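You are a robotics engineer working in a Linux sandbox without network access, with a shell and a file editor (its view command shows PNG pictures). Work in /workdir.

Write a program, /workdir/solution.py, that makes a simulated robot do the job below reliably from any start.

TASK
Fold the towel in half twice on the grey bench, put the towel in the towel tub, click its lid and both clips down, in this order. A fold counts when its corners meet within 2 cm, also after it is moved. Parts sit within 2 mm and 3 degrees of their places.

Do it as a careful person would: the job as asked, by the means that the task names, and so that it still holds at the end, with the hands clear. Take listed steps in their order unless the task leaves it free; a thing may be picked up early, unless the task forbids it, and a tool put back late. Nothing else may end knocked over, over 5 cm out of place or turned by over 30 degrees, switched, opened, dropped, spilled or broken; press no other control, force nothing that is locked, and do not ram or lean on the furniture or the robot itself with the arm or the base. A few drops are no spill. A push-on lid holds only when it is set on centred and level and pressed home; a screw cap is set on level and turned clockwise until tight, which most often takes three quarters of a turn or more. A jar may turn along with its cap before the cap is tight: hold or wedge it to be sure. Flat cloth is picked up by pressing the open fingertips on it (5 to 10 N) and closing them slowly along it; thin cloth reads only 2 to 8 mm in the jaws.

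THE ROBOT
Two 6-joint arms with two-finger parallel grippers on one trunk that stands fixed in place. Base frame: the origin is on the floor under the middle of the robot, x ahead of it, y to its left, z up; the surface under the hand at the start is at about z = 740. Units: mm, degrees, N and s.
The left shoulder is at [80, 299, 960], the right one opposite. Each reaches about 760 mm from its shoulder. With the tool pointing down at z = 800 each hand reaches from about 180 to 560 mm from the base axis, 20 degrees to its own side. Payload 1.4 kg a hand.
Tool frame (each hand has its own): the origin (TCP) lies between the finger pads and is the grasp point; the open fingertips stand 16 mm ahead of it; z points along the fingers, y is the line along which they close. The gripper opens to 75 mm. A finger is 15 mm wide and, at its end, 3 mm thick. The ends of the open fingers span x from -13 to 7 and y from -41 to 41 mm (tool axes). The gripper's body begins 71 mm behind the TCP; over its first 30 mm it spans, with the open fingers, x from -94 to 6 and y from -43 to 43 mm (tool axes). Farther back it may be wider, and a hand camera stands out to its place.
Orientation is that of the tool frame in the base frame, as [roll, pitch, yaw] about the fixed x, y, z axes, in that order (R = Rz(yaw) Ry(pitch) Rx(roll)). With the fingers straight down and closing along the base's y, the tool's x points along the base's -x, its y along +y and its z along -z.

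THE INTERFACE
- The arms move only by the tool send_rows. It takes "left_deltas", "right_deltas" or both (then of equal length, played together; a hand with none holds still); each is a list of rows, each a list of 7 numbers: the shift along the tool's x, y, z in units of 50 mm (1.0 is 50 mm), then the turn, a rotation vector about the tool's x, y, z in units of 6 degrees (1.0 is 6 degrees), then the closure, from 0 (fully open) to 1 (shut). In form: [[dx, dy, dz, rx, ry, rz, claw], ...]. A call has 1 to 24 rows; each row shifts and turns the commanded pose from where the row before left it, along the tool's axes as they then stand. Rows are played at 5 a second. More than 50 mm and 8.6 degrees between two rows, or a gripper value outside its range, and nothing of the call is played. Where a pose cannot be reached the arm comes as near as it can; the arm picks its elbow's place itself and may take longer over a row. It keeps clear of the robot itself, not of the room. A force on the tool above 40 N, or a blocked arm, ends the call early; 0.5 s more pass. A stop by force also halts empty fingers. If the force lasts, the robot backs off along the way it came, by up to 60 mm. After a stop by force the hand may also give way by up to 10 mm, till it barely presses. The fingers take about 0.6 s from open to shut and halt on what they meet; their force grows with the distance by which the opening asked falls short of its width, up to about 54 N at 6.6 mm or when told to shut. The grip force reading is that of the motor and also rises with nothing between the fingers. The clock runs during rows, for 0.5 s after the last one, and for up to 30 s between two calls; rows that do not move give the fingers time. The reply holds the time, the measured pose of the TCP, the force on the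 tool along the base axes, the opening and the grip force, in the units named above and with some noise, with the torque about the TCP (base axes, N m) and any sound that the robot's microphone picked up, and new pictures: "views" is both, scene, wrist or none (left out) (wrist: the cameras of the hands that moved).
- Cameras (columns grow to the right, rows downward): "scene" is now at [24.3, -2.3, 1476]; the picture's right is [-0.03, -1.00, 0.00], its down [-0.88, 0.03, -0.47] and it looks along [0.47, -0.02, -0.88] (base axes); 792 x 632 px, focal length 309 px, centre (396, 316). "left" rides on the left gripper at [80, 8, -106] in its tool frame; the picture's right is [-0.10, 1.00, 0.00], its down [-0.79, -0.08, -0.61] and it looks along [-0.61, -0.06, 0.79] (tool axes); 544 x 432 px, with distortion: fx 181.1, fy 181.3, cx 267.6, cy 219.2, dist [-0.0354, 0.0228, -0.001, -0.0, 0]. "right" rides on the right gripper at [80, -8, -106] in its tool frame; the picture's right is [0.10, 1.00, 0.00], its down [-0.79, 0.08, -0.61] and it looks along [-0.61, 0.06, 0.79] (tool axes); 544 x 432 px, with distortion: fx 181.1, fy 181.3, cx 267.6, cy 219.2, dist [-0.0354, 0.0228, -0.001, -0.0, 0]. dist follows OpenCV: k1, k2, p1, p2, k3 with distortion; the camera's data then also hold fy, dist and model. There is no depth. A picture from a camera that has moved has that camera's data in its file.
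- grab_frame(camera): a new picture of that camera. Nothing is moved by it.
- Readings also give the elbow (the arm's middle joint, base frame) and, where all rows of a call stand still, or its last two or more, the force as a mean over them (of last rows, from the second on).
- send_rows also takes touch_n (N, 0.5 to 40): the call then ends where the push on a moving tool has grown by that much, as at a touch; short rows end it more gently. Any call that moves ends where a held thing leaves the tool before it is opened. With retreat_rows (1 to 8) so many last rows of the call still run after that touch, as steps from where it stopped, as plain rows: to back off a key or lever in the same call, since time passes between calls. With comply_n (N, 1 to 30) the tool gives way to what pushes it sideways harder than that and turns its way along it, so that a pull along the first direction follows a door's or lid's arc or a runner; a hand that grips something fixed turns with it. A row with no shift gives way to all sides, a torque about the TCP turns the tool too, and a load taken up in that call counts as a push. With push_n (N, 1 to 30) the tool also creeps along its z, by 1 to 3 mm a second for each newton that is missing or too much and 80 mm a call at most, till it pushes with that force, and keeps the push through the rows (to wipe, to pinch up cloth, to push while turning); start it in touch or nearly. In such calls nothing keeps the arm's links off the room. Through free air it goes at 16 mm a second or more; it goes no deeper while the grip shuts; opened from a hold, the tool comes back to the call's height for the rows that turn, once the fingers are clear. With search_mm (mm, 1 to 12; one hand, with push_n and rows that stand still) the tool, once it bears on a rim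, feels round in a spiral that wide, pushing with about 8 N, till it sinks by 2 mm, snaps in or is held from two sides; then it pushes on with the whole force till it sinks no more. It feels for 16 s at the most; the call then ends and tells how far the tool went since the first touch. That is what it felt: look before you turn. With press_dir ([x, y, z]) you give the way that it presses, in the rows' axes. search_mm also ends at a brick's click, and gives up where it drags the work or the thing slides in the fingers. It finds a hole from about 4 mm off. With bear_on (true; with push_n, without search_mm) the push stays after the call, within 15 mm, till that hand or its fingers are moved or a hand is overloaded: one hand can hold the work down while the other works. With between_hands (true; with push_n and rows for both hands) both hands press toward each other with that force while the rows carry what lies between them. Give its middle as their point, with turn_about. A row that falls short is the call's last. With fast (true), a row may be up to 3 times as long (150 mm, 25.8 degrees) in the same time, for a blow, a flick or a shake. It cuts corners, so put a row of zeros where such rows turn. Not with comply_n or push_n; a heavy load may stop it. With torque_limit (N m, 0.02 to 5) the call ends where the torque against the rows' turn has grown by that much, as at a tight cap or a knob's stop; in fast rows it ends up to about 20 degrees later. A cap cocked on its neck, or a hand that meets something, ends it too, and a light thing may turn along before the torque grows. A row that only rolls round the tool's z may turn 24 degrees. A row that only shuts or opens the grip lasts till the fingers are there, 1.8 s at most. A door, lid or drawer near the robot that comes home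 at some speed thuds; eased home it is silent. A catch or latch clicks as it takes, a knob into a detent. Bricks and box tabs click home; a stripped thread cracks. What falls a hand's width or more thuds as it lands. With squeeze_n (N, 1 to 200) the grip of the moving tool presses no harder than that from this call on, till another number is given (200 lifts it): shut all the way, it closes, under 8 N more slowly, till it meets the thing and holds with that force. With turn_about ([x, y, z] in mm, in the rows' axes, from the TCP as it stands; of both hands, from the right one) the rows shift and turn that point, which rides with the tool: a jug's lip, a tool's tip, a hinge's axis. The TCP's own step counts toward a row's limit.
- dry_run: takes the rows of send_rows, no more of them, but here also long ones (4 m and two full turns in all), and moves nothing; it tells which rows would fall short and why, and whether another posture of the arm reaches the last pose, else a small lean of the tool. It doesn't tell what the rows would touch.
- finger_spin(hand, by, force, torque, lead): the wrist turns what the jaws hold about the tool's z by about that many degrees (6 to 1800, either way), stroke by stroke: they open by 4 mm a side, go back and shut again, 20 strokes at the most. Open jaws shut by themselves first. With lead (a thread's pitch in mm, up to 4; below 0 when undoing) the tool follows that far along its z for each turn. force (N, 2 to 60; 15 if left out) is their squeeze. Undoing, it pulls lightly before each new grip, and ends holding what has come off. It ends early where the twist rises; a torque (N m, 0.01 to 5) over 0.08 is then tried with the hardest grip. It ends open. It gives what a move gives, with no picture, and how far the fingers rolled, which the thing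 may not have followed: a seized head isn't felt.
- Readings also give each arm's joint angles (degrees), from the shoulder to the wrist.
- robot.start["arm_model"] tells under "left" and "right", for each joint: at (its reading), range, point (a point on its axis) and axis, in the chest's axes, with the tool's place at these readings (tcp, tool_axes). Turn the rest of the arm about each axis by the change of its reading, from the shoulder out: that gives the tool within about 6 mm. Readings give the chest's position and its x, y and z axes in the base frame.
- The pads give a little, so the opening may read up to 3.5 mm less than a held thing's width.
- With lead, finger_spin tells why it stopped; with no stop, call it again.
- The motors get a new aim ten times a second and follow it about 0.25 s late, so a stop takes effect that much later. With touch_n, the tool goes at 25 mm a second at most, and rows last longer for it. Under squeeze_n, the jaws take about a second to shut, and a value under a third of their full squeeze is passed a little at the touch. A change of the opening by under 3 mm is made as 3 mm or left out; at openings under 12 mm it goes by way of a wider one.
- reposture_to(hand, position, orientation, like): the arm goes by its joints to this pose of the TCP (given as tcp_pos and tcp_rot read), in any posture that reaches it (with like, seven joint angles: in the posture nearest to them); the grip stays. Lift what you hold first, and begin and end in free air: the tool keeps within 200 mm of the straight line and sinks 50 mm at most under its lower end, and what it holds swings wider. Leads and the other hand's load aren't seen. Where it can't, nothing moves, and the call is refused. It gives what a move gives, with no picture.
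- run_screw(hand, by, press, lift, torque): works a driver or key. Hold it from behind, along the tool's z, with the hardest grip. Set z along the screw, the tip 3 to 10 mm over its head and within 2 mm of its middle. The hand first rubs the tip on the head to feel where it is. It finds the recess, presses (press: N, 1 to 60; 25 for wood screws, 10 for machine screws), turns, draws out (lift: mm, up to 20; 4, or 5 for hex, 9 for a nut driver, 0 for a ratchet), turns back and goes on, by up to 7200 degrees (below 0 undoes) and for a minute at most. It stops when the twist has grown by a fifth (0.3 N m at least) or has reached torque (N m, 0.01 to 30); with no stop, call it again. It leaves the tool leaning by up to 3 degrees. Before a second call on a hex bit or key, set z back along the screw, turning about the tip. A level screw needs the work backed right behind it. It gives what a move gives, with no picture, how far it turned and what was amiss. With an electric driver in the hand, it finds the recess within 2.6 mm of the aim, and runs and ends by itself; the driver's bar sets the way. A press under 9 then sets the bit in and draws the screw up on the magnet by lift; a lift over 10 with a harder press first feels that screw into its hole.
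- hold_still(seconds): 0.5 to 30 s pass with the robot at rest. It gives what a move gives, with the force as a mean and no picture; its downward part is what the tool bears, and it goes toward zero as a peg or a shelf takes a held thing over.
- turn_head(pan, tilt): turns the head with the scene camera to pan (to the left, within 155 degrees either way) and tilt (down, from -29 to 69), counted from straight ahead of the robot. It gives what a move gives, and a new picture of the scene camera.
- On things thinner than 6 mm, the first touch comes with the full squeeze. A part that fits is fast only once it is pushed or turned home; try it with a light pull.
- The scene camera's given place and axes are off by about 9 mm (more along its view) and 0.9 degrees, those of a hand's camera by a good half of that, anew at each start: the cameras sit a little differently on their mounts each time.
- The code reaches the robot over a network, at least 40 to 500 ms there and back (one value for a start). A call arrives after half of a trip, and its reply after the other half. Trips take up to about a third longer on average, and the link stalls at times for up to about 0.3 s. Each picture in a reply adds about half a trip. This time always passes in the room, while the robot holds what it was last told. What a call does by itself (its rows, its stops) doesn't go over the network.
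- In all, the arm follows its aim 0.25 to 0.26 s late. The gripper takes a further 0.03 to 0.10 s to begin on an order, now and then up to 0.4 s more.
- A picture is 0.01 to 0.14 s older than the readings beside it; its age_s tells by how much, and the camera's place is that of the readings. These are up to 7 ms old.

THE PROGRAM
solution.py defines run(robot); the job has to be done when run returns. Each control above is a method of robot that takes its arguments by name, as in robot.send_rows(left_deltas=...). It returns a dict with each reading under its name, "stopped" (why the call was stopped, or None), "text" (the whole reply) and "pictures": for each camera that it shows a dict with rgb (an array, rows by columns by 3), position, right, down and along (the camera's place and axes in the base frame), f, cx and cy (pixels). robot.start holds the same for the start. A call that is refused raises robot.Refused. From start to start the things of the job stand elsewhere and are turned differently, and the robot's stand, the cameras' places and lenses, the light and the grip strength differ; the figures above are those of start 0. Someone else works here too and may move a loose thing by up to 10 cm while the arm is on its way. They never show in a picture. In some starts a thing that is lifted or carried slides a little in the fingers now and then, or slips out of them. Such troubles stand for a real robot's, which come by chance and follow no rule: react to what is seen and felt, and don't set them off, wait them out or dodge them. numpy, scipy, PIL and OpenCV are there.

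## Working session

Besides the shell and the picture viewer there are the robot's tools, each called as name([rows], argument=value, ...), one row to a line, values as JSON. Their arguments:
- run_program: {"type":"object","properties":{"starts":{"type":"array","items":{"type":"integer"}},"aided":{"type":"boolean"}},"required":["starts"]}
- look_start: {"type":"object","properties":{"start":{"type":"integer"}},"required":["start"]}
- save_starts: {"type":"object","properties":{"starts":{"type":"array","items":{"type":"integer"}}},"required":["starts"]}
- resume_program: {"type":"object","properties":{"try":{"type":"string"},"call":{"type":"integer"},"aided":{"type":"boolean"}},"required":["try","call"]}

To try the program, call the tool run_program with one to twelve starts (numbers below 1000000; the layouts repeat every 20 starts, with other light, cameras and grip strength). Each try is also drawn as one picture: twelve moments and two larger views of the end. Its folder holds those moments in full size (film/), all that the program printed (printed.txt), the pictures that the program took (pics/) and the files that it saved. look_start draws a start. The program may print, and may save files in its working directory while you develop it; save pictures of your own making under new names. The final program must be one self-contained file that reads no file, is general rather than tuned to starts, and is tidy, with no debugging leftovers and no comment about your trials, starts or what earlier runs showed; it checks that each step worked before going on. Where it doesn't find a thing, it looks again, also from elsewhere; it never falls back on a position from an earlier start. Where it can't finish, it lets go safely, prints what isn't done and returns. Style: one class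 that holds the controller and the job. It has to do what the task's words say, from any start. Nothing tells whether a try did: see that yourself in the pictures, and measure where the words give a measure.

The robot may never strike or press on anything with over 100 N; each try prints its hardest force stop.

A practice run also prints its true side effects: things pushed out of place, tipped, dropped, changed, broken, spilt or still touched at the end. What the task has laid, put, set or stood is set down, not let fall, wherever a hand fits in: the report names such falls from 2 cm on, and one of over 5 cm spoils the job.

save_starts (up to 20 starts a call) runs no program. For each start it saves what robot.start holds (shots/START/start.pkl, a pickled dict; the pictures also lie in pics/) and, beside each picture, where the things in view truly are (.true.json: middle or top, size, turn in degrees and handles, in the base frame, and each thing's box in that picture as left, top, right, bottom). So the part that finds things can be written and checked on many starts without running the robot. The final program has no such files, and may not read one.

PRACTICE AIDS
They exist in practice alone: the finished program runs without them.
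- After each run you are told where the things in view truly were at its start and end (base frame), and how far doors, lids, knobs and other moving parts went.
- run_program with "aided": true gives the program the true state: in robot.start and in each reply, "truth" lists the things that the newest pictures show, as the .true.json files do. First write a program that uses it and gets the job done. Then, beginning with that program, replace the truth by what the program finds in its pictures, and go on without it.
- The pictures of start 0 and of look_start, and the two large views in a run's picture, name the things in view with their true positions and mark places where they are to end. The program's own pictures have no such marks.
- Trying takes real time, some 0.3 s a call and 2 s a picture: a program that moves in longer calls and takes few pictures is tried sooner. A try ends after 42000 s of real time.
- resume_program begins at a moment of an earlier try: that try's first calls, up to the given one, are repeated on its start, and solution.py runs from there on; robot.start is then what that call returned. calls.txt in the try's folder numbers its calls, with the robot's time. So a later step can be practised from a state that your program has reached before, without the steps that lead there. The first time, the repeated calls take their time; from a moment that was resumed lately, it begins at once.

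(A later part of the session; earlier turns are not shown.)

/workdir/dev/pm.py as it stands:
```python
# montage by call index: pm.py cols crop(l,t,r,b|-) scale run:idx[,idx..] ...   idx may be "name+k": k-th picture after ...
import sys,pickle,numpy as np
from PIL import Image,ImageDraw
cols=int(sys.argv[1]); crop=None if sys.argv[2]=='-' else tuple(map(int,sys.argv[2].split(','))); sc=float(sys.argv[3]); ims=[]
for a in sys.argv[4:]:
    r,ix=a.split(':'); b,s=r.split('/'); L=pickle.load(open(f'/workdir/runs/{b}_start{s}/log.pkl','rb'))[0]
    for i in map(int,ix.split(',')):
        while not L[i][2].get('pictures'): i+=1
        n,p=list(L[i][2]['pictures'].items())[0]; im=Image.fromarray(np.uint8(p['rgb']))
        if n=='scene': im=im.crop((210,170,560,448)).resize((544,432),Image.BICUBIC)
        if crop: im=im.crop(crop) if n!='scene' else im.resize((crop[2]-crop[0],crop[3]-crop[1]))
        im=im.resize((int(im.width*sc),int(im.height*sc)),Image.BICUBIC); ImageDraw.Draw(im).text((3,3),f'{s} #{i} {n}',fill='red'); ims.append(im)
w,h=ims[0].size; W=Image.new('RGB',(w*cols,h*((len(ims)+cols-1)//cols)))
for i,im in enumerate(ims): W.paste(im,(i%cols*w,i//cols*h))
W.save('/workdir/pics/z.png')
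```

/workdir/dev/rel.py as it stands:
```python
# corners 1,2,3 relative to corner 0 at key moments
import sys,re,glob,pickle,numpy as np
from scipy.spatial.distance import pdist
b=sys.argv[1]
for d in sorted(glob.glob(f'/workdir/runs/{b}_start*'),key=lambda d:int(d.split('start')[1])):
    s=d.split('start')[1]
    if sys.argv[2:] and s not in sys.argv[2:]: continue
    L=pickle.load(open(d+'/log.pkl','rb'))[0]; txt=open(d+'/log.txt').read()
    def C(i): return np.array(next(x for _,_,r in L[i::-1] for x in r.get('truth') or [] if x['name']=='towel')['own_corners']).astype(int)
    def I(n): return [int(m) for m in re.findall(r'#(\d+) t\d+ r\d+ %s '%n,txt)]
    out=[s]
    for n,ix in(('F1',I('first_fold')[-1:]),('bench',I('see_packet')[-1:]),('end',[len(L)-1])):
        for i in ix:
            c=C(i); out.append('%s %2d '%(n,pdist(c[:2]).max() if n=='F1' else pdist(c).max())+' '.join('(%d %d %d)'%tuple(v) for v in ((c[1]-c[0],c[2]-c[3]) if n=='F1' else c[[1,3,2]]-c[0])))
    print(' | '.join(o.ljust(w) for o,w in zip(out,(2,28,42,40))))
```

run_program(starts=[60,61,62,64,65,70,73,76], aided=true)

```text
start 60: the program ran to its end; ended at 195 s after 77 calls; force stops 0; side effects: none; picture: runs/026_start60/film.png
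truly, at the start (base frame, mm): towel middle [389.0, -105.0, 742.0], its own corners [[247.0, -282.0, 743.0], [527.0, -281.0, 741.0], [538.0, 70.0, 741.0], [243.0, 71.0, 741.0]], 95% lying open; grey bench top [469.0, 350.0, 740.0], turned -90.0 degrees; towel tub top [608.0, 284.0, 744.0], turned -103.0 degrees; towel tub middle [608.0, 284.0, 769.0], turned -103.0 degrees; blue tub lid middle [340.0, 230.0, 758.0], turned 95.0 degrees; right tub clip middle [328.0, 362.0, 754.0], turned to 99.8 degrees (shut 0.0, open 100.0); left tub clip middle [352.0, 98.0, 754.0], turned to 99.8 degrees (shut 0.0, open 100.0); crumpled t-shirt middle [372.0, 545.0, 770.0], its own corners (two of the hem, then the upper outer ends) [[295.0, 565.0, 742.0], [361.0, 516.0, 744.0], [360.0, 459.0, 741.0], [317.0, 634.0, 741.0]], the middle of its top edge [471.0, 520.0, 749.0], 18% lying open
truly, at the end (base frame, mm): towel middle [379.0, -55.0, 747.0], its own corners [[318.0, -149.0, 749.0], [318.0, -147.0, 745.0], [322.0, -141.0, 751.0], [316.0, -143.0, 750.0]], 26% lying open; grey bench top [469.0, 350.0, 740.0], turned -90.0 degrees; towel tub top [381.0, -62.0, 744.0], turned -90.0 degrees; towel tub middle [381.0, -62.0, 769.0], turned -90.0 degrees; blue tub lid middle [340.0, 230.0, 758.0], turned 95.0 degrees; crumpled t-shirt middle [372.0, 545.0, 770.0], its own corners (two of the hem, then the upper outer ends) [[295.0, 565.0, 742.0], [361.0, 516.0, 744.0], [360.0, 459.0, 741.0], [317.0, 634.0, 741.0]], the middle of its top edge [471.0, 520.0, 749.0], 18% lying open; right tub clip middle [328.0, 362.0, 754.0], turned to 99.8 degrees (shut 0.0, open 100.0); folded orange t-shirt middle [372.0, 835.0, 771.0], turned -89.0 degrees; folded orange t-shirt middle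 [381.0, 828.0, 750.0], turned -91.0 degrees
truly, parts that move: right tub clip turns from 0 (shut) to 100 (open) degrees: 99.8 at the start, 99.8 to 99.8 on the way, 99.8 at the end; left tub clip turns from 0 (shut) to 100 (open) degrees: 99.8 at the start, 99.8 to 99.8 on the way, 99.8 at the end
kind fake lifted
The towel lies folded in the tub, and the lid and both clips are down.

start 61: the program ran to its end; ended at 256 s after 98 calls; force stops 0; side effects: none; picture: runs/026_start61/film.png
truly, at the start (base frame, mm): towel middle [389.0, -105.0, 742.0], its own corners [[247.0, -282.0, 743.0], [527.0, -281.0, 741.0], [538.0, 70.0, 741.0], [243.0, 71.0, 741.0]], 95% lying open; grey bench top [469.0, 350.0, 740.0], turned -90.0 degrees; towel tub top [600.0, 241.0, 744.0], turned -95.0 degrees; towel tub middle [600.0, 241.0, 769.0], turned -95.0 degrees; blue tub lid middle [337.0, 254.0, 758.0], turned -92.0 degrees; crumpled t-shirt middle [372.0, 545.0, 770.0], its own corners (two of the hem, then the upper outer ends) [[295.0, 565.0, 742.0], [361.0, 516.0, 744.0], [360.0, 459.0, 741.0], [317.0, 634.0, 741.0]], the middle of its top edge [471.0, 520.0, 749.0], 18% lying open; left tub clip middle [340.0, 386.0, 754.0], turned to 99.9 degrees (shut 0.0, open 100.0); right tub clip middle [333.0, 121.0, 754.0], turned to 99.9 degrees (shut 0.0, open 100.0); folded orange t-shirt middle [372.0, 835.0, 771.0], turned -89.0 degrees; folded orange t-shirt middle [381.0, 828.0, 750.0], turned -91.0 degrees
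truly, at the end (base frame, mm): towel middle [381.0, -28.0, 752.0], its own corners [[320.0, -121.0, 766.0], [342.0, -128.0, 745.0], [324.0, -93.0, 759.0], [327.0, -113.0, 768.0]], 25% lying open; grey bench top [469.0, 350.0, 740.0], turned -90.0 degrees; towel tub top [378.0, -36.0, 744.0], turned -90.0 degrees; towel tub middle [378.0, -36.0, 769.0], turned -90.0 degrees; blue tub lid middle [337.0, 254.0, 758.0], turned -92.0 degrees; crumpled t-shirt middle [372.0, 545.0, 770.0], its own corners (two of the hem, then the upper outer ends) [[295.0, 565.0, 742.0], [361.0, 516.0, 744.0], [360.0, 459.0, 741.0], [317.0, 634.0, 741.0]], the middle of its top edge [471.0, 520.0, 749.0], 18% lying open; left tub clip middle [340.0, 386.0, 754.0], turned to 99.9 degrees (shut 0.0, open 100.0); folded orange t-shirt middle [372.0, 835.0, 771.0], turned -89.0 degrees; folded orange t-shirt middle [381.0, 828.0, 750.0], turned -91.0 degrees
truly, parts that move: left tub clip turns from 0 (shut) to 100 (open) degrees: 99.9 at the start, 99.9 to 99.9 on the way, 99.9 at the end; right tub clip turns from 0 (shut) to 100 (open) degrees: 99.9 at the start, 99.9 to 99.9 on the way, 99.9 at the end
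kind deep
The towel lies folded in the tub, and the lid and both clips are down.

start 62: the program ran to its end; ended at 215 s after 92 calls; force stops 0; side effects: none; picture: runs/026_start62/film.png
truly, at the start (base frame, mm): towel middle [339.0, -205.0, 742.0], its own corners [[197.0, -382.0, 743.0], [477.0, -381.0, 741.0], [488.0, -30.0, 741.0], [193.0, -29.0, 741.0]], 95% lying open; grey bench top [419.0, 250.0, 740.0], turned -90.0 degrees; towel tub top [569.0, 120.0, 744.0], turned 92.0 degrees; towel tub middle [569.0, 120.0, 769.0], turned 92.0 degrees; blue tub lid middle [284.0, 181.0, 758.0], turned -87.0 degrees; crumpled t-shirt middle [322.0, 445.0, 770.0], its own corners (two of the hem, then the upper outer ends) [[245.0, 465.0, 742.0], [311.0, 416.0, 744.0], [310.0, 359.0, 741.0], [267.0, 534.0, 741.0]], the middle of its top edge [421.0, 420.0, 749.0], 18% lying open; left tub clip middle [278.0, 313.0, 754.0], turned to 99.9 degrees (shut 0.0, open 100.0); right tub clip middle [290.0, 49.0, 754.0], turned to 99.9 degrees (shut 0.0, open 100.0); folded orange t-shirt middle [322.0, 735.0, 771.0], turned -89.0 degrees; folded orange t-shirt middle [331.0, 728.0, 750.0], turned -91.0 degrees
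truly, at the end (base frame, mm): towel middle [374.0, -106.0, 747.0], its own corners [[314.0, -199.0, 750.0], [319.0, -197.0, 745.0], [314.0, -193.0, 752.0], [309.0, -197.0, 752.0]], 27% lying open; grey bench top [419.0, 250.0, 740.0], turned -90.0 degrees; towel tub top [374.0, -111.0, 744.0], turned 90.0 degrees; towel tub middle [374.0, -111.0, 769.0], turned 90.0 degrees; blue tub lid middle [284.0, 181.0, 758.0], turned -87.0 degrees; crumpled t-shirt middle [322.0, 445.0, 770.0], its own corners (two of the hem, then the upper outer ends) [[245.0, 465.0, 742.0], [311.0, 416.0, 744.0], [310.0, 359.0, 741.0], [267.0, 534.0, 741.0]], the middle of its top edge [421.0, 420.0, 749.0], 18% lying open; folded orange t-shirt middle [322.0, 735.0, 771.0], turned -89.0 degrees; folded orange t-shirt middle [331.0, 728.0, 750.0], turned -91.0 degrees; left tub clip middle [278.0, 313.0, 754.0], turned to 99.9 degrees (shut 0.0, open 100.0)
truly, parts that move: left tub clip turns from 0 (shut) to 100 (open) degrees: 99.9 at the start, 99.9 to 99.9 on the way, 99.9 at the end; right tub clip turns from 0 (shut) to 100 (open) degrees: 99.9 at the start, 99.9 to 99.9 on the way, 99.9 at the end
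kind fake lifted
The towel lies folded in the tub, and the lid and both clips are down.

start 64: the program ran to its end; ended at 207 s after 86 calls; force stops 0; side effects: none; picture: runs/026_start64/film.png
truly, at the start (base frame, mm): towel middle [389.0, -155.0, 742.0], its own corners [[247.0, -332.0, 743.0], [527.0, -331.0, 741.0], [538.0, 20.0, 741.0], [243.0, 21.0, 741.0]], 95% lying open; grey bench top [469.0, 300.0, 740.0], turned -90.0 degrees; towel tub top [599.0, 161.0, 744.0], turned 96.0 degrees; towel tub middle [599.0, 161.0, 769.0], turned 96.0 degrees; blue tub lid middle [336.0, 170.0, 758.0], turned -86.0 degrees; right tub clip middle [345.0, 38.0, 754.0], turned to 99.9 degrees (shut 0.0, open 100.0); left tub clip middle [328.0, 303.0, 754.0], turned to 99.9 degrees (shut 0.0, open 100.0); crumpled t-shirt middle [372.0, 495.0, 770.0], its own corners (two of the hem, then the upper outer ends) [[295.0, 515.0, 742.0], [361.0, 466.0, 744.0], [360.0, 409.0, 741.0], [317.0, 584.0, 741.0]], the middle of its top edge [471.0, 470.0, 749.0], 18% lying open
truly, at the end (base frame, mm): towel middle [382.0, -110.0, 748.0], its own corners [[316.0, -201.0, 749.0], [322.0, -199.0, 745.0], [315.0, -195.0, 752.0], [311.0, -197.0, 750.0]], 27% lying open; grey bench top [469.0, 300.0, 740.0], turned -90.0 degrees; towel tub top [380.0, -120.0, 744.0], turned 90.0 degrees; towel tub middle [380.0, -120.0, 769.0], turned 90.0 degrees; blue tub lid middle [336.0, 170.0, 758.0], turned -86.0 degrees; crumpled t-shirt middle [372.0, 495.0, 770.0], its own corners (two of the hem, then the upper outer ends) [[295.0, 515.0, 742.0], [361.0, 466.0, 744.0], [360.0, 409.0, 741.0], [317.0, 584.0, 741.0]], the middle of its top edge [471.0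, 470.0, 749.0], 18% lying open; folded orange t-shirt middle [372.0, 785.0, 771.0], turned -89.0 degrees; folded orange t-shirt middle [381.0, 778.0, 750.0], turned -91.0 degrees; left tub clip middle [328.0, 303.0, 754.0], turned to 99.9 degrees (shut 0.0, open 100.0)
truly, parts that move: right tub clip turns from 0 (shut) to 100 (open) degrees: 99.9 at the start, 99.9 to 99.9 on the way, 99.9 at the end; left tub clip turns from 0 (shut) to 100 (open) degrees: 99.9 at the start, 99.9 to 99.9 on the way, 99.9 at the end
kind fake lifted
The towel lies folded in the tub, and the lid and both clips are down.

start 65: the program ran to its end; ended at 202 s after 79 calls; force stops 0; side effects: none; picture: runs/026_start65/film.png
truly, at the start (base frame, mm): towel middle [407.0, -41.0, 742.0], its own corners [[253.0, -208.0, 743.0], [532.0, -227.0, 741.0], [568.0, 123.0, 741.0], [273.0, 145.0, 741.0]], 94% lying open; grey bench top [519.0, 400.0, 740.0], turned -90.0 degrees; towel tub top [672.0, 378.0, 744.0], turned -8.0 degrees; towel tub middle [672.0, 378.0, 769.0], turned -8.0 degrees; blue tub lid middle [380.0, 329.0, 758.0], turned -95.0 degrees; right tub clip middle [369.0, 197.0, 754.0], turned to 99.9 degrees (shut 0.0, open 100.0); left tub clip middle [391.0, 461.0, 754.0], turned to 99.9 degrees (shut 0.0, open 100.0); crumpled t-shirt middle [422.0, 595.0, 770.0], its own corners (two of the hem, then the upper outer ends) [[345.0, 615.0, 742.0], [411.0, 566.0, 744.0], [410.0, 509.0, 741.0], [367.0, 684.0, 741.0]], the middle of its top edge [521.0, 570.0, 749.0], 18% lying open
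truly, at the end (base frame, mm): towel middle [405.0, -23.0, 747.0], its own corners [[322.0, -90.0, 748.0], [323.0, -82.0, 752.0], [317.0, -96.0, 745.0], [316.0, -98.0, 747.0]], 27% lying open; grey bench top [519.0, 400.0, 740.0], turned -90.0 degrees; towel tub top [399.0, -26.0, 744.0], turned 1.0 degrees; towel tub middle [399.0, -26.0, 769.0], turned 1.0 degrees; blue tub lid middle [380.0, 329.0, 758.0], turned -95.0 degrees; crumpled t-shirt middle [422.0, 595.0, 770.0], its own corners (two of the hem, then the upper outer ends) [[345.0, 615.0, 742.0], [411.0, 566.0, 744.0], [410.0, 509.0, 741.0], [367.0, 684.0, 741.0]], the middle of its top edge [521.0, 570.0, 749.0], 18% lying open; left tub clip middle [391.0, 461.0, 754.0], turned to 99.9 degrees (shut 0.0, open 100.0); folded orange t-shirt middle [422.0, 885.0, 771.0], turned -89.0 degrees; folded orange t-shirt middle [431.0, 878.0, 750.0], turned -91.0 degrees; right tub clip middle [369.0, 197.0, 754.0], turned to 99.9 degrees (shut 0.0, open 100.0)
truly, parts that move: right tub clip turns from 0 (shut) to 100 (open) degrees: 99.9 at the start, 99.9 to 99.9 on the way, 99.9 at the end; left tub clip turns from 0 (shut) to 100 (open) degrees: 99.9 at the start, 99.9 to 99.9 on the way, 99.9 at the end
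kind shallow
The towel lies folded in the tub, and the lid and both clips are down.

start 70: the program ran to its end; ended at 254 s after 105 calls; force stops 0; side effects: none; picture: runs/026_start70/film.png
truly, at the start (base frame, mm): towel middle [401.0, -167.0, 742.0], its own corners [[258.0, -343.0, 743.0], [539.0, -343.0, 741.0], [550.0, 8.0, 741.0], [255.0, 10.0, 741.0]], 93% lying open; grey bench top [469.0, 300.0, 740.0], turned -90.0 degrees; towel tub top [584.0, 193.0, 744.0], turned 93.0 degrees; towel tub middle [584.0, 193.0, 769.0], turned 93.0 degrees; blue tub lid middle [340.0, 162.0, 758.0], turned -87.0 degrees; crumpled t-shirt middle [372.0, 495.0, 770.0], its own corners (two of the hem, then the upper outer ends) [[295.0, 515.0, 742.0], [361.0, 466.0, 744.0], [360.0, 409.0, 741.0], [317.0, 584.0, 741.0]], the middle of its top edge [471.0, 470.0, 749.0], 18% lying open; right tub clip middle [347.0, 30.0, 754.0], turned to 99.9 degrees (shut 0.0, open 100.0); left tub clip middle [334.0, 294.0, 754.0], turned to 99.9 degrees (shut 0.0, open 100.0); folded orange t-shirt middle [372.0, 785.0, 771.0], turned -89.0 degrees; folded orange t-shirt middle [381.0, 778.0, 750.0], turned -91.0 degrees
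truly, at the end (base frame, mm): towel middle [384.0, -118.0, 750.0], its own corners [[307.0, -178.0, 747.0], [327.0, -201.0, 745.0], [334.0, -218.0, 755.0], [341.0, -227.0, 754.0]], 27% lying open; grey bench top [469.0, 300.0, 740.0], turned -90.0 degrees; towel tub top [379.0, -127.0, 744.0], turned 91.0 degrees; towel tub middle [379.0, -127.0, 769.0], turned 91.0 degrees; blue tub lid middle [340.0, 162.0, 758.0], turned -87.0 degrees; crumpled t-shirt middle [372.0, 495.0, 770.0], its own corners (two of the hem, then the upper outer ends) [[295.0, 515.0, 742.0], [361.0, 466.0, 744.0], [360.0, 409.0, 741.0], [317.0, 584.0, 741.0]], the middle of its top edge [471.0, 470.0, 749.0], 18% lying open; folded orange t-shirt middle [372.0, 785.0, 771.0], turned -89.0 degrees; folded orange t-shirt middle [381.0, 778.0, 750.0], turned -91.0 degrees; left tub clip middle [334.0, 294.0, 754.0], turned to 99.9 degrees (shut 0.0, open 100.0)
truly, parts that move: right tub clip turns from 0 (shut) to 100 (open) degrees: 99.9 at the start, 99.9 to 100 on the way, 100 at the end; left tub clip turns from 0 (shut) to 100 (open) degrees: 99.9 at the start, 99.9 to 99.9 on the way, 99.9 at the end
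kind shallow
The towel lies folded in the tub, and the lid and both clips are down.

start 73: the program ran to its end; ended at 152 s after 60 calls; force stops 0; side effects: none; picture: runs/026_start73/film.png
truly, at the start (base frame, mm): towel middle [405.0, -31.0, 742.0], its own corners [[252.0, -199.0, 743.0], [532.0, -215.0, 741.0], [564.0, 135.0, 741.0], [270.0, 153.0, 741.0]], 94% lying open; grey bench top [519.0, 400.0, 740.0], turned -90.0 degrees; towel tub top [643.0, 328.0, 744.0], turned -7.0 degrees; towel tub middle [643.0, 328.0, 769.0], turned -7.0 degrees; blue tub lid middle [387.0, 296.0, 758.0], turned -92.0 degrees; right tub clip middle [382.0, 163.0, 754.0], turned to 99.9 degrees (shut 0.0, open 100.0); left tub clip middle [392.0, 428.0, 754.0], turned to 99.9 degrees (shut 0.0, open 100.0); crumpled t-shirt middle [422.0, 595.0, 770.0], its own corners (two of the hem, then the upper outer ends) [[345.0, 615.0, 742.0], [411.0, 566.0, 744.0], [410.0, 509.0, 741.0], [367.0, 684.0, 741.0]], the middle of its top edge [521.0, 570.0, 749.0], 18% lying open
truly, at the end (base frame, mm): towel middle [393.0, -9.0, 742.0], its own corners [[319.0, -180.0, 745.0], [328.0, -187.0, 741.0], [330.0, 165.0, 741.0], [329.0, 173.0, 742.0]], 49% lying open; grey bench top [519.0, 400.0, 740.0], turned -90.0 degrees; towel tub top [643.0, 328.0, 744.0], turned -7.0 degrees; towel tub middle [643.0, 328.0, 769.0], turned -7.0 degrees; blue tub lid middle [386.0, 330.0, 758.0], turned -92.0 degrees; crumpled t-shirt middle [422.0, 595.0, 770.0], its own corners (two of the hem, then the upper outer ends) [[345.0, 615.0, 742.0], [411.0, 566.0, 744.0], [410.0, 509.0, 741.0], [367.0, 684.0, 741.0]], the middle of its top edge [521.0, 570.0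, 749.0], 18% lying open; left tub clip middle [390.0, 463.0, 754.0], turned to 99.8 degrees (shut 0.0, open 100.0); folded orange t-shirt middle [422.0, 885.0, 771.0], turned -89.0 degrees; folded orange t-shirt middle [431.0, 878.0, 750.0], turned -91.0 degrees; right tub clip middle [382.0, 198.0, 754.0], turned to 100.0 degrees (shut 0.0, open 100.0)
truly, parts that move: right tub clip turns from 0 (shut) to 100 (open) degrees: 99.9 at the start, 91.9 to 100 on the way, 100 at the end; left tub clip turns from 0 (shut) to 100 (open) degrees: 99.9 at the start, 99.8 to 99.9 on the way, 99.8 at the end; mailer right front ear turns from 90 (shut) to 0 (open) degrees: -0 at the start, -0 to -0 on the way, -0 at the end
kind deep
Stopped: cannot take up both layers of the towel. Not done: fold it again, put it in the tub, click the lid on, click both clips down, slide the tub back.

start 76: the program ran to its end; ended at 185 s after 81 calls; force stops 0; side effects: none; picture: runs/026_start76/film.png
truly, at the start (base frame, mm): towel middle [395.0, -116.0, 742.0], its own corners [[253.0, -294.0, 743.0], [534.0, -292.0, 741.0], [543.0, 59.0, 741.0], [248.0, 59.0, 741.0]], 93% lying open; grey bench top [469.0, 350.0, 740.0], turned -90.0 degrees; towel tub top [600.0, 267.0, 744.0], turned -85.0 degrees; towel tub middle [600.0, 267.0, 769.0], turned -85.0 degrees; blue tub lid middle [336.0, 231.0, 758.0], turned 84.0 degrees; left tub clip middle [322.0, 99.0, 754.0], turned to 99.8 degrees (shut 0.0, open 100.0); right tub clip middle [350.0, 363.0, 754.0], turned to 99.8 degrees (shut 0.0, open 100.0); crumpled t-shirt middle [372.0, 545.0, 770.0], its own corners (two of the hem, then the upper outer ends) [[295.0, 565.0, 742.0], [361.0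, 516.0, 744.0], [360.0, 459.0, 741.0], [317.0, 634.0, 741.0]], the middle of its top edge [471.0, 520.0, 749.0], 18% lying open
truly, at the end (base frame, mm): towel middle [388.0, -60.0, 749.0], its own corners [[332.0, -156.0, 748.0], [352.0, -101.0, 745.0], [315.0, -135.0, 749.0], [322.0, -152.0, 748.0]], 26% lying open; grey bench top [469.0, 350.0, 740.0], turned -90.0 degrees; towel tub top [381.0, -62.0, 744.0], turned -89.0 degrees; towel tub middle [381.0, -62.0, 769.0], turned -89.0 degrees; blue tub lid middle [336.0, 231.0, 758.0], turned 84.0 degrees; crumpled t-shirt middle [372.0, 545.0, 770.0], its own corners (two of the hem, then the upper outer ends) [[295.0, 565.0, 742.0], [361.0, 516.0, 744.0], [360.0, 459.0, 741.0], [317.0, 634.0, 741.0]], the middle of its top edge [471.0, 520.0, 749.0], 18% lying open; right tub clip middle [350.0, 363.0, 754.0], turned to 99.8 degrees (shut 0.0, open 100.0); folded orange t-shirt middle [372.0, 835.0, 771.0], turned -89.0 degrees; folded orange t-shirt middle [381.0, 828.0, 750.0], turned -91.0 degrees
truly, parts that move: left tub clip turns from 0 (shut) to 100 (open) degrees: 99.8 at the start, 99.8 to 99.8 on the way, 99.8 at the end; right tub clip turns from 0 (shut) to 100 (open) degrees: 99.8 at the start, 99.8 to 99.8 on the way, 99.8 at the end
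kind shallow
The towel lies folded in the tub, and the lid and both clips are down.
```

```bash
cd /workdir/dev; python3 rel.py 026; for s in 61 70 73 76; do echo "== $s"; grep -E "pinch_hem \(|FORCED|second_fold|see_packet \(|take_packet|lay_packet" ../runs/026_start$s/log.txt | sed -E 's/ r[0-9]+ / /; s/ c0.*top/ top/' | cut -c1-110; done
```

```text
60 | F1  6 (3 3 -5) (6 3 -1)      | bench 15 (2 4 -4) (-2 1 5) (3 5 11)        | end  9 (0 2 -4) (-2 6 1) (4 8 2)        
61 | F1  8 (7 1 -5) (5 2 0)       | bench 44 (15 7 -23) (7 1 10) (7 26 16)     | end 41 (22 -7 -21) (7 8 2) (4 28 -7)    
62 | F1  8 (6 3 -5) (10 6 0)      | bench 13 (5 5 -5) (-5 2 3) (1 7 8)         | end 12 (5 2 -5) (-5 2 2) (0 6 2)        
64 | F1  8 (8 2 -2) (6 4 -1)      | bench 15 (6 3 -3) (-5 0 6) (0 4 11)        | end 12 (6 2 -4) (-5 4 1) (-1 6 3)       
65 | F1  8 (7 1 -4) (5 3 -1)      | bench 13 (6 2 -5) (-5 -1 2) (-4 5 4)       | end 18 (1 8 4) (-6 -8 -1) (-5 -6 -3)    
70 | F1  6 (3 2 -5) (6 3 -1)      | bench 61 (17 -18 -9) (33 -39 -35) (25 -38 -17) | end 60 (20 -23 -2) (34 -49 7) (27 -40 8)
73 | F1  6 (5 1 -4) (6 3 -1)      | end 360 (9 -7 -4) (10 353 -3) (11 345 -4) 
76 | F1 10 (10 3 -1) (5 2 -1)     | bench 46 (21 20 -24) (-8 4 3) (-11 22 10)  | end 59 (20 55 -3) (-10 4 0) (-17 21 1)  
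== 61
#24 t67 second_fold  l(302 330 177) e3 o74.9 | 
    pinch_hem (((401 34 740) 38) 3.2)
#30 t90 second_fold  r(401 55 27.9) e3 o36.3 | d 8 10 354 351 x356 top 757
    pinch_hem (((400 41 740) 39) 2.5)
#37 t103 second_fold  r(400 63 22.1) e3 o36.5 | d 14 13 353 351 x362 top 756
    pinch_hem (((408 44 740) 42) 4.0)
#44 t124 second_fold  r(408 65 20.6) e5 o35.9 | d 17 12 350 352 x361 top 757
    pinch_hem (((410 62 740) 36) 3.8)
#51 t146 second_fold  r(409 -127 102) e6 o3.8 | d 17 6 177 184 x186 top 870
#53 t150 second_fold  r(396 -202 13.3) e6 o3.8 | d 17 14 50 48 x61 top 790
#54 t154 second_fold  r(391 -265 64) e7 o35.7 | d 18 25 12 38 x30 top 778
    see_packet ((317 475) (-25.8 172))(158 198)
    see_packet ((317 474) (-34 158))(157 192)
#66 t180 take_packet  r(378 -334 -1.7) e4 o75.0 | 
#67 t184 take_packet  r(379 -303 -1.8) e4 o25.3 | d 29 24 10 41 x30 top 775
#68 t186 take_packet  r(383 -301 7.1) e8 o5.1 | d 38 19 11 36 x40 top 776
FORCED holds_all
#69 t189 take_packet  r(381 -333 -0.41) e5 o30.0 | d 24 25 22 49 x40 top 775
    see_packet ((319 472) (-35 147))(153 182)
    see_packet ((318 472) (-31 154))(154 185)
#76 t204 take_packet  r(379 -334 -6.1) e6 o75.0 | 
#77 t210 take_packet  r(378 -301 -3.3) e3 o24.1 | d 32 24 12 44 x36 top 775
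#78 t213 take_packet  r(382 -299 7.9) e11 o5.5 | d 43 18 16 41 x47 top 776
#79 t214 take_packet  r(377 -297 21.8) e4 o5.1 | d 40 22 18 43 x46 top 787
#80 t218 take_packet  r(378 -209 231) e7 o5.1 | d 40 26 21 50 x47 top 1003
    take_packet (154 15.0)
#88 t237 lay_packet  r(366 23.6 236) e4 o5.1 | d 40 26 21 49 x47 top 1006
#92 t245 lay_packet  r(375 -74 17.9) e12 o5.3 | d 48 17 15 43 x50 top 793
#94 t249 lay_packet  r(368 -96 95) e5 o30.4 | d 31 22 10 41 x31 top 782
== 70
#23 t64 second_fold  l(301 330 178) e2 o74.9 | 
    pinch_hem (((410 -12.7 740) 26) 2.1)
#29 t78 second_fold  r(411 6.8 25.9) e1 o35.9 | d 5 8 354 355 x356 top 753
    pinch_hem (((412 -11.1 740) 26) 2.7)
#35 t89 second_fold  r(413 7.9 25.4) e1 o35.5 | d 13 6 347 351 x356 top 765
    pinch_hem (((414 -5.2 740) 26) 3.2)
#42 t105 second_fold  r(415 14.4 22.3) e3 o36.3 | d 13 7 346 348 x355 top 766
    pinch_hem (((414 6.5 740) 26) 3.6)
#48 t120 second_fold  r(415 -200 111) e5 o3.4 | d 26 15 160 165 x173 top 873
#50 t124 second_fold  r(416 -268 8.9) e3 o3.4 | d 25 15 67 60 x74 top 783
#51 t127 second_fold  r(413 -319 64) e6 o36.5 | d 26 52 69 32 x47 top 780
    see_packet ((326 491) (-40 164))(165 204)
    see_packet ((322 487) (-32 160))(164 192)
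#63 t152 take_packet  r(381 -394 0.48) e2 o75.0 | 
#64 t155 take_packet  r(381 -362 -4.1) e5 o22.0 | d 25 36 64 27 x46 top 776
#65 t158 take_packet  r(385 -358 4.6) e5 o3.6 | d 26 28 62 29 x41 top 774
#66 t160 take_packet  r(384 -394 -0.12) e3 o29.6 | d 26 25 67 25 x50 top 763
    see_packet ((322 487) (-35 148))(164 183)
    see_packet ((321 486) (-35 153))(165 188)
#73 t175 take_packet  r(383 -394 -1.8) e3 o75.0 | 
#74 t180 take_packet  r(380 -361 -6.0) e5 o24.1 | d 25 43 59 28 x51 top 763
#75 t183 take_packet  r(384 -363 3.3) e6 o5.7 | d 26 26 46 23 x45 top 767
FORCED holds_all
#76 t185 take_packet  r(384 -392 -2.4) e4 o29.6 | d 26 14 62 23 x49 top 761
    see_packet ((323 489) (-35 142))(165 178)
    see_packet ((322 488) (-33 151))(165 184)
#83 t199 take_packet  r(382 -392 -6.1) e3 o74.7 | 
#84 t205 take_packet  r(382 -360 -6.0) e2 o23.4 | d 27 29 58 27 x50 top 763
#85 t208 take_packet  r(384 -361 0.15) e4 o7.0 | d 24 31 45 24 x43 top 770
#86 t210 take_packet  r(382 -357 19.8) e5 o5.3 | d 26 28 45 23 x46 top 786
#87 t214 take_packet  r(383 -267 233) e6 o5.1 | d 26 27 48 23 x47 top 1007
    take_packet (154 15.0)
#95 t232 lay_packet  r(372 -75 235) e5 o5.1 | d 26 28 48 24 x48 top 1008
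#99 t240 lay_packet  r(378 -176 15.7) e8 o5.3 | d 20 27 42 22 x38 top 789
#101 t248 lay_packet  r(372 -194 93) e7 o30.2 | d 30 11 60 20 x48 top 773
== 73
#23 t62 second_fold  l(302 331 180) e2 o74.9 | 
    pinch_hem (((407 77 740) 40) 2.9)
#30 t81 second_fold  r(407 97 23.9) e1 o35.6 | d 6 3 353 354 x354 top 763
    pinch_hem (((411 85 740) 37) 2.2)
#36 t94 second_fold  r(410 105 23.2) e2 o36.4 | d 8 6 353 354 x356 top 758
    pinch_hem (((411 99 740) 36) 2.5)
#43 t111 second_fold  r(409 118 20.3) e5 o35.6 | d 8 6 354 352 x358 top 768
    pinch_hem (((410 112 740) 36) 2.9)
#49 t124 second_fold  r(408 128 18.9) e7 o35.6 | d 11 6 353 353 x359 top 759 lid(387 300 750 -92 0) clips 100 
    pinch_hem (((410 124 740) 45) 10.1)
#55 t138 second_fold  r(408 139 16.9) e10 o35.6 | d 12 8 353 352 x360 top 757 lid(386 311 750 -92 0) clips 100
== 76
#23 t57 second_fold  l(301 329 179) e2 o75.1 | 
    pinch_hem (((409 42 740) 26.3) 2.0)
#30 t71 second_fold  r(410 62 23.1) e2 o35.8 | d 13 6 353 353 x357 top 757
    pinch_hem (((408 40 740) 35) 4.1)
#37 t92 second_fold  r(407 -149 102) e6 o4.1 | d 13 10 191 189 x195 top 864
#39 t95 second_fold  r(398 -232 8.6) e3 o4.0 | d 13 5 73 78 x78 top 784
#40 t98 second_fold  r(396 -293 64) e6 o36.0 | d 23 18 9 40 x31 top 757
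    see_packet ((319 481) (-31 153))(162 185)
    see_packet ((319 481) (-30 159))(162 190)
#52 t122 take_packet  r(377 -341 -1.2) e4 o75.1 | 
#53 t125 take_packet  r(377 -309 -4.2) e6 o23.9 | d 20 18 8 34 x27 top 756
#54 t128 take_packet  r(377 -306 3.1) e4 o5.2 | d 43 16 11 48 x51 top 761
#55 t129 take_packet  r(379 -304 20.0) e5 o5.2 | d 45 16 12 49 x53 top 781
FORCED holds_all
#56 t132 take_packet  r(379 -339 -0.15) e3 o30.2 | d 37 19 9 46 x42 top 756
    see_packet ((319 481) (-34 153))(163 187)
#59 t138 take_packet  r(377 -341 -3.7) e4 o75.1 | 
#60 t143 take_packet  r(377 -308 -5.8) e5 o24.1 | d 40 18 11 46 x48 top 756
#61 t146 take_packet  r(380 -309 2.6) e4 o4.7 | d 49 18 18 54 x57 top 763
#62 t147 take_packet  r(377 -304 19.0) e6 o4.3 | d 45 23 15 55 x54 top 781
#63 t151 take_packet  r(377 -214 234) e8 o4.3 | d 63 20 18 60 x68 top 1007
    take_packet (157 15.0)
#71 t169 lay_packet  r(380 -9.7 237) e5 o4.3 | d 62 20 17 60 x67 top 1007
#75 t176 lay_packet  r(385 -113 15.5) e5 o4.7 | d 56 16 13 48 x57 top 786
#77 t180 lay_packet  r(381 -131 93) e7 o29.5 | d 58 18 10 50 x59 top 770 tub(381 -62 769 -89 0)
```

```bash
cd /workdir/runs; for b in 016 017 018 019 020 025 026; do echo -n "$b: "; for d in ${b}_start*; do echo -n "${d#*start}["; grep "pinch_hem (" $d/log.txt | sed -E 's/.*740\) ([0-9.]+)\) ([0-9.]+)\)/\1\/\2/' | tr '\n' ' '; echo -n "] "; done; echo; done; grep -n "HEM_DEPTH =" ../dev/core_0*.py; cd ../dev; sed -n '/second_fold/,/#44/p' ../runs/026_start73/log.txt | cut -c1-150; python3 pm.py 4 130,120,430,400 1.2 026/73:25,29,32,35 026/70:25,28,31,34
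```

```text
016: 0[] 1[] 10[] 13[] 14[] 15[] 16[] 19[] 3[] 6[] 7[] 9[] 
017: 14[] 16[] 3[] 9[] 
018: 22[27.3/4.5 ] 23[30/4.4 ] 25[32/4.1 ] 27[31/4.3 ] 28[28.6/4.8 ] 29[32/4.4 ] 30[27.4/4.7 ] 33[30/4.4 ] 34[28.4/4.5 ] 35[] 36[28.9/4.6 ] 39[28.1/4.4 ] 
019: 20[29.9/4.2 ] 21[29.8/4.2 ] 23[30/4.8 ] 24[29.6/4.3 ] 26[29.3/5.1 ] 30[27.9/3.9 ] 31[30.0/4.5 ] 32[28.3/2.7 45/3.6 ] 35[31/4.8 ] 37[36/4.0 ] 38[35/4.1 ] 39[42/4.3 ] 
020: 41[28.7/4.4 ] 42[29.3/4.8 ] 43[29.3/4.8 ] 47[30/4.2 ] 49[28.7/4.2 ] 50[26.8/4.4 ] 51[28.0/4.7 ] 52[26.4/4.8 ] 55[28.7/4.4 ] 57[42/4.3 ] 58[31/4.2 ] 59[27.7/4.2 ] 
025: 63[29.0/4.7 ] 66[29.4/4.7 ] 67[29.1/4.5 ] 68[26.4/4.7 ] 69[30/4.8 ] 71[28.3/6.0 ] 72[26/6.3 ] 74[28.1/4.6 ] 75[28.3/4.6 ] 77[26.0/4.6 ] 
026: 60[28.6/4.6 33/9.0 ] 61[38/3.2 39/2.5 42/4.0 36/3.8 ] 62[27.4/5.1 27.9/4.8 ] 64[29.0/4.5 26/4.2 ] 65[26/1.7 29.8/4.3 ] 70[26/2.1 26/2.7 26/3.2 26/3.6 ] 73[40/2.9 37/2.2 36/2.5 36/2.9 45/10.1 ] 76[26.3/2.0 35/4.1 ] 
../dev/core_013.py:52:HEM_DEPTH = 46.0
../dev/core_017.py:52:HEM_DEPTH = 46.0
../dev/core_018.py:51:HEM_DEPTH = 46.0
../dev/core_019.py:52:HEM_DEPTH = 46.0
../dev/core_020.py:53:HEM_DEPTH = 42.0
../dev/core_025.py:53:HEM_DEPTH = 38.0
#23 t62 r394 second_fold  l(302 331 180) e2 o74.9 | 
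#24 t66 r404 pinch_hem  r(409 85 54) e3 o60.8 | 
#26 t70 r421 press  r(407 83 5.9) e5 o60.8 | d 6 7 356 359 x360 c0(328 -253 745) c3(324 103 742) top 755
   >> 27 ['stopped in row 18 (right hand): the held thing left the tool']
#28 t78 r511 pinch  r(407 77 6.1) e7 o2.9 | d 6 4 350 353 x353 c0(323 -234 745) c3(344 116 744) top 770
    pinch_hem (((407 77 740) 40) 2.9)
#30 t81 r549 second_fold  r(407 97 23.9) e1 o35.6 | d 6 3 353 354 x354 c0(323 -244 745) c3(334 109 742) top 763
#31 t83 r559 pinch_hem  r(407 93 43) e9 o44.6 | d 6 3 353 354 x354 c0(323 -244 745) c3(334 109 741) top 764
#33 t86 r581 press  r(412 91 7.0) e7 o44.6 | d 6 2 354 353 x354 c0(323 -244 745) c3(333 110 742) top 756
#34 t92 r636 pinch  r(411 85 6.9) e6 o2.2 | d 7 3 351 352 x353 c0(320 -227 745) c3(348 123 744) top 762
    pinch_hem (((411 85 740) 37) 2.2)
#36 t94 r666 second_fold  r(410 105 23.2) e2 o36.4 | d 8 6 353 354 x356 c0(319 -223 745) c3(338 130 742) top 758
#37 t96 r671 pinch_hem  r(407 90 44) e7 o50.0 | 
#39 t100 r690 press  r(411 103 6.1) e5 o50.0 | d 8 6 355 355 x358 c0(319 -223 745) c3(333 132 742) top 757
   >> 40 ['stopped in row 13 (right hand): the held thing left the tool']
#41 t108 r747 pinch  r(411 99 6.3) e7 o2.5 | d 8 9 349 351 x353 c0(319 -210 744) c3(345 139 741) top 770
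    pinch_hem (((411 99 740) 36) 2.5)
#43 t111 r772 second_fold  r(409 118 20.3) e5 o35.6 | d 8 6 354 352 x358 c0(319 -211 744) c3(333 143 741) top 768
#44 t112 r775 pinch_hem  r(407 92 44) e7 o46.4 | 
#49 t124 r866 second_fold  r(408 128 18.9) e7 o35.6 | d 11 6 353 353 x359 c0(318 -197 745) c3(329 156 742) top 759 lid(387 300 750 -92 0) clips 100 10
#50 t126 r872 pinch_hem  r(408 88 44) e7 o52.9 | 
#52 t130 r898 press  r(411 124 7.3) e8 o52.9 | d 11 7 357 356 x363 c0(318 -197 745) c3(325 160 743) top 756 lid(387 308 750 -92 0) clips 100 92
#53 t135 r950 pinch  r(410 124 7.4) e8 o10.1 | d 12 7 352 352 x359 c0(319 -180 745) c3(343 172 741) top 780
    pinch_hem (((410 124 740) 45) 10.1)
#55 t138 r992 second_fold  r(408 139 16.9) e10 o35.6 | d 12 8 353 352 x360 c0(319 -180 745) c3(329 173 742) top 757 lid(386 311 750 -92 0) clips 100 1
PRINT Stopped: cannot take up both layers of the towel. Not done: fold it again, put it in the tub, click the lid on, click both clips down, slide the
#56 t141 r1004 release  l(299 329 261) e1 o74.9 | 
#57 t144 r1014 park  l(261 560 241) e2 o74.9 | 
#58 t146 r1022 release  r(408 140 94) e12 o74.9 | lid(386 330 750 -92 0) clips 100 100
#59 t151 r1034 park  r(258 -560 235) e6 o74.9 | 
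END d 12 8 353 352 x360 c0(319 -180 745) c3(329 173 742) top 757 tub(643 328 769 -7.0 0) lid(386 330 750 -92 0) clips 100 100
```

View /workdir/pics/z.png

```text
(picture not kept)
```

```bash
cd /workdir/dev; for r in 019_start32 019_start39 019_start37 019_start38 020_start57 026_start65 026_start76 026_start61; do echo "== $r"; sed -n '/second_fold/,/see_packet (/p' ../runs/$r/log.txt | grep -E " pinch |pinch_hem \(|second_fold  r" | head -7 | sed -E 's/ r[0-9]+ / /' | cut -c1-130; done; cat f2.py
```

```text
== 019_start32
#30 t73 pinch  r(431 35 1.7) e8 o2.7 | d 16 71 356 319 x340 c0(343 -281 744) c3(361 75 752) top 784
    pinch_hem (((431 35 740) 28.3) 2.7)
#32 t76 second_fold  r(433 56 22.8) e3 o36.3 | d 16 67 355 324 x340 c0(343 -280 744) c3(361 75 741) top 784
#36 t91 pinch  r(431 29.0 1.5) e8 o3.6 | d 16 73 348 304 x333 c0(341 -269 745) c3(367 77 772) top 781
    pinch_hem (((431 29.0 740) 45) 3.6)
#38 t96 second_fold  r(414 -147 95) e7 o3.3 | d 15 50 137 167 x177 c0(341 -265 745) c3(417 -179 821) top 870
#40 t100 second_fold  r(407 -233 7.1) e4 o3.3 | d 15 45 50 75 x87 c0(340 -264 745) c3(390 -254 745) top 795
== 019_start39
#27 t65 pinch  r(402 -68 4.1) e6 o4.3 | d 9 11 347 348 x353 c0(335 -377 744) c3(352 -30 753) top 767
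    pinch_hem (((402 -68 740) 42) 4.3)
#29 t70 second_fold  r(400 -251 103) e2 o4.1 | d 9 7 179 182 x185 c0(335 -377 744) c3(336 -239 858) top 862
#31 t74 second_fold  r(400 -338 12.8) e4 o4.1 | d 9 10 43 57 x51 c0(335 -377 744) c3(342 -339 765) top 781
#32 t78 second_fold  r(399 -403 68) e4 o36.1 | d 9 17 14 21 x16 c0(334 -381 744) c3(348 -384 745) top 764
== 019_start37
#27 t69 pinch  r(406 -68 2.5) e6 o4.0 | d 8 8 350 343 x348 c0(341 -383 746) c3(356 -33 741) top 763
    pinch_hem (((406 -68 740) 36) 4.0)
#29 t75 second_fold  r(404 -260 108) e3 o3.6 | d 8 14 186 172 x187 c0(342 -383 746) c3(347 -233 856) top 884
#31 t79 second_fold  r(406 -345 14.1) e4 o3.6 | d 8 21 40 51 x54 c0(342 -383 745) c3(344 -345 759) top 795
#32 t83 second_fold  r(403 -409 66) e4 o36.4 | d 7 22 24 19 x25 c0(341 -389 745) c3(348 -412 742) top 769
== 019_start38
#29 t71 pinch  r(409 139 10.8) e11 o4.1 | d 9 10 355 351 x357 c0(329 -190 747) c3(344 165 745) top 759
    pinch_hem (((409 139 740) 35) 4.1)
#31 t77 second_fold  r(408 -53 104) e5 o3.7 | d 8 11 209 203 x208 c0(329 -189 747) c3(355 -25.0 874) top 874
#33 t81 second_fold  r(405 -151 13.5) e4 o3.7 | d 9 14 71 71 x74 c0(329 -190 747) c3(348 -136 790) top 790
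#34 t84 second_fold  r(400 -214 65) e6 o35.5 | d 8 12 8 15 x15 c0(324 -209 746) c3(324 -217 748) top 761
== 020_start57
#30 t74 pinch  r(399 -70 4.0) e7 o4.3 | d 11 10 348 347 x353 c0(340 -380 745) c3(350 -32 756) top 767
    pinch_hem (((399 -70 740) 42) 4.3)
#32 t79 second_fold  r(399 -253 105) e2 o4.2 | d 11 4 186 190 x193 c0(340 -380 745) c3(342 -233 860) top 863
#34 t83 second_fold  r(400 -332 13.1) e3 o4.1 | d 11 4 62 69 x69 c0(340 -380 745) c3(344 -322 769) top 782
#35 t86 second_fold  r(398 -400 67) e3 o36.1 | d 11 14 9 27 x22 c0(339 -389 746) c3(346 -382 746) top 765
== 026_start65
#27 t73 pinch  r(408 96 6.6) e7 o1.7 | d 7 4 352 353 x354 c0(332 -238 745) c3(340 114 744) top 766
    pinch_hem (((408 96 740) 26) 1.7)
#29 t76 second_fold  r(409 115 26.8) e2 o35.8 | d 8 4 352 352 x353 c0(331 -244 745) c3(338 108 742) top 754
#33 t90 pinch  r(411 87 5.7) e8 o4.3 | d 7 4 355 355 x356 c0(331 -239 745) c3(348 116 743) top 760
    pinch_hem (((411 87 740) 29.8) 4.3)
#35 t96 second_fold  r(407 -112 109) e4 o4.1 | d 7 6 200 198 x201 c0(331 -238 745) c3(348 -79 866) top 867
#37 t100 second_fold  r(404 -198 12.4) e2 o4.0 | d 7 8 72 71 x73 c0(331 -237 745) c3(342 -174 780) top 780
== 026_start76
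#28 t68 pinch  r(409 42 5.6) e6 o2.0 | d 13 10 355 357 x359 c0(319 -283 743) c3(343 72 741) top 765
    pinch_hem (((409 42 740) 26.3) 2.0)
#30 t71 second_fold  r(410 62 23.1) e2 o35.8 | d 13 6 353 353 x357 c0(319 -283 743) c3(334 70 742) top 757
#35 t86 pinch  r(408 40 5.0) e8 o4.1 | d 14 7 350 353 x355 c0(319 -273 743) c3(345 77 742) top 765
    pinch_hem (((408 40 740) 35) 4.1)
#37 t92 second_fold  r(407 -149 102) e6 o4.1 | d 13 10 191 189 x195 c0(320 -273 743) c3(338 -117 853) top 864
#39 t95 second_fold  r(398 -232 8.6) e3 o4.0 | d 13 5 73 78 x78 c0(320 -273 743) c3(327 -203 765) top 784
== 026_start61
#28 t87 pinch  r(401 34 5.1) e6 o3.2 | d 8 4 349 346 x350 c0(324 -278 745) c3(354 70 743) top 765
    pinch_hem (((401 34 740) 38) 3.2)
#30 t90 second_fold  r(401 55 27.9) e3 o36.3 | d 8 10 354 351 x356 c0(324 -291 745) c3(336 63 741) top 757
#35 t100 pinch  r(400 41 5.3) e6 o2.5 | d 14 13 350 348 x358 c0(319 -270 745) c3(356 79 741) top 758
    pinch_hem (((400 41 740) 39) 2.5)
#37 t103 second_fold  r(400 63 22.1) e3 o36.5 | d 14 13 353 351 x362 c0(319 -278 745) c3(340 75 741) top 756
#42 t120 pinch  r(408 44 5.3) e9 o4.0 | d 17 8 350 352 x360 c0(317 -266 745) c3(358 82 744) top 765
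# second fold table; prints pm args
import sys,re,glob,pickle,numpy as np
np.set_printoptions(precision=0,suppress=True,linewidth=200)
A=[[],[],[]]
for b in sys.argv[1:]:
  for d in sorted(glob.glob(f'/workdir/runs/{b}_start*'),key=lambda d:int(d.split('start')[1])):
    L=pickle.load(open(d+'/log.pkl','rb'))[0]; txt=open(d+'/log.txt').read(); s=d.split('start')[1]
    def C(i): return np.array(next(x for _,_,r in L[i::-1] for x in r.get('truth') or [] if x['name']=='towel')['own_corners']).astype(int)
    def F(n): return [(int(m[0]),np.array(m[1:4],float),float(m[4])) for m in re.findall(r'#(\d+) t\d+ r\d+ %s +r\((\S+) (\S+) (\S+)\) e\d+ o(\S+)'%n,txt)]
    sf=F('second_fold')
    if len(sf)<3: continue
    pr,pi=F('press')[-1],F('pinch')[-1]; a,b_,c=sf[-3:]; c0,c1,c2,c3,c4=[C(x[0]) for x in(pr,pi,a,b_,c)]
    print(b,s,'hem',c0[2:,1]-int(pr[1][1]),'x',int(pr[1][0])-c0[3,0],'moved',(c1-c0)[[0,2,3],1],'o',pi[2],a[2],'mid',c2[2:,1]-int(a[1][1]),'end',c3[2:,1]-int(b_[1][1]),c3[2:,2]-740,'z %.0f'%b_[1][2],'drag',(c4-c3)[0,1],'res',c4[2:,1]-c4[0,1],c4[2:,0]-c4[0,0])
    for k,x in enumerate((pi,a,c)): A[k].append(f'{b}/{s}:{x[0]}')
for k in range(3): open(f'/tmp/a{k}','w').write(' '.join(A[k]))
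```

```bash
cd /workdir/dev; head -c 400 ids.py; echo; tail -c 300 ids.py; echo; cat v4.py | head -20
```

```text
IDS={0: (308.7, -1.9, 62.0), 1: (300.4, 10.0, 61.9), 2: (336.1, -10.4, 62.8), 3: (397.2, -3.1, 58.6), 4: (374.3, -1.0, 61.4), 5: (409.0, 12.5, 59.0), 6: (330.5, -3.6, 61.2), 7: (323.9, -2.3, 61.1), 8: (393.3, 3.1, 62.2), 9: (394.7, 15.6, 59.4), 10: (325.4, -9.7, 64.4), 11: (297.8, 2.9, 58.8), 12: (380.7, 2.7, 62.4), 13: (406.9, 15.9, 60.5), 14: (343.1, -0.1, 58.6), 15: (297.8, -6.9, 60.7), 16: (39
, 34: (371.1, 0.1, 58.7), 35: (410.0, -3.5, 57.8), 36: (371.4, 8.9, 62.4), 37: (366.1, -11.6, 64.8), 38: (316.5, 14.8, 60.7), 39: (339.0, -3.4, 61.0)}
def which(b):
    r=b.robot.start; return min(IDS,key=lambda s:np.abs(np.subtract(IDS[s],(r["pictures"]["scene"]["f"],*r["head pan, tilt"]))).sum())

def trials(s):
    rng=np.random.default_rng(which(s)+100); s.survey()
    corners=corners_of(s.see_towel(s.tracing[0]),0)
    C={'right':corners[:2],'left':corners[[3,2]]}
    def frame(): 
        m={h:over(C[h].mean(0),1) for h in HANDS}; return m,heading(m['left']-m['right'])-90
    def look(first=False):
        m,yaw=frame()
        s.travel(**{h:{**s.waypoint(h,m[h]+toward(yaw-90*SIDE[h])*42+Z*50,yaw-90*SIDE[h]),'opening':40} for h in HANDS})
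        V={h:s.view(h) for h in HANDS}
        if first: [s.refine(v,('towel',),(25,15,8,4,2),.15) for v in V.values()]
        for h in HANDS: C[h]=see(V[h],yaw)
        return {h:np.linalg.norm(C[h][0]-C[h][1]) for h in HANDS}
    def see(v,yaw):
        c=corners_of(s.outlines(v,'green',2)[0] if 0 else s.see_towel(v),yaw); return c[:2] if v['name']=='right' else c[[3,2]]
    def dd():
        c=np.array(s.robot.truth['towel']['own_corners']); return {'left':np.linalg.norm(c[3]-c[2]),'right':np.linalg.norm(c[0]-c[1])}
    for n in range(8):
        if time.time()-s.t0>1700: break
        w=look(n==0)
```

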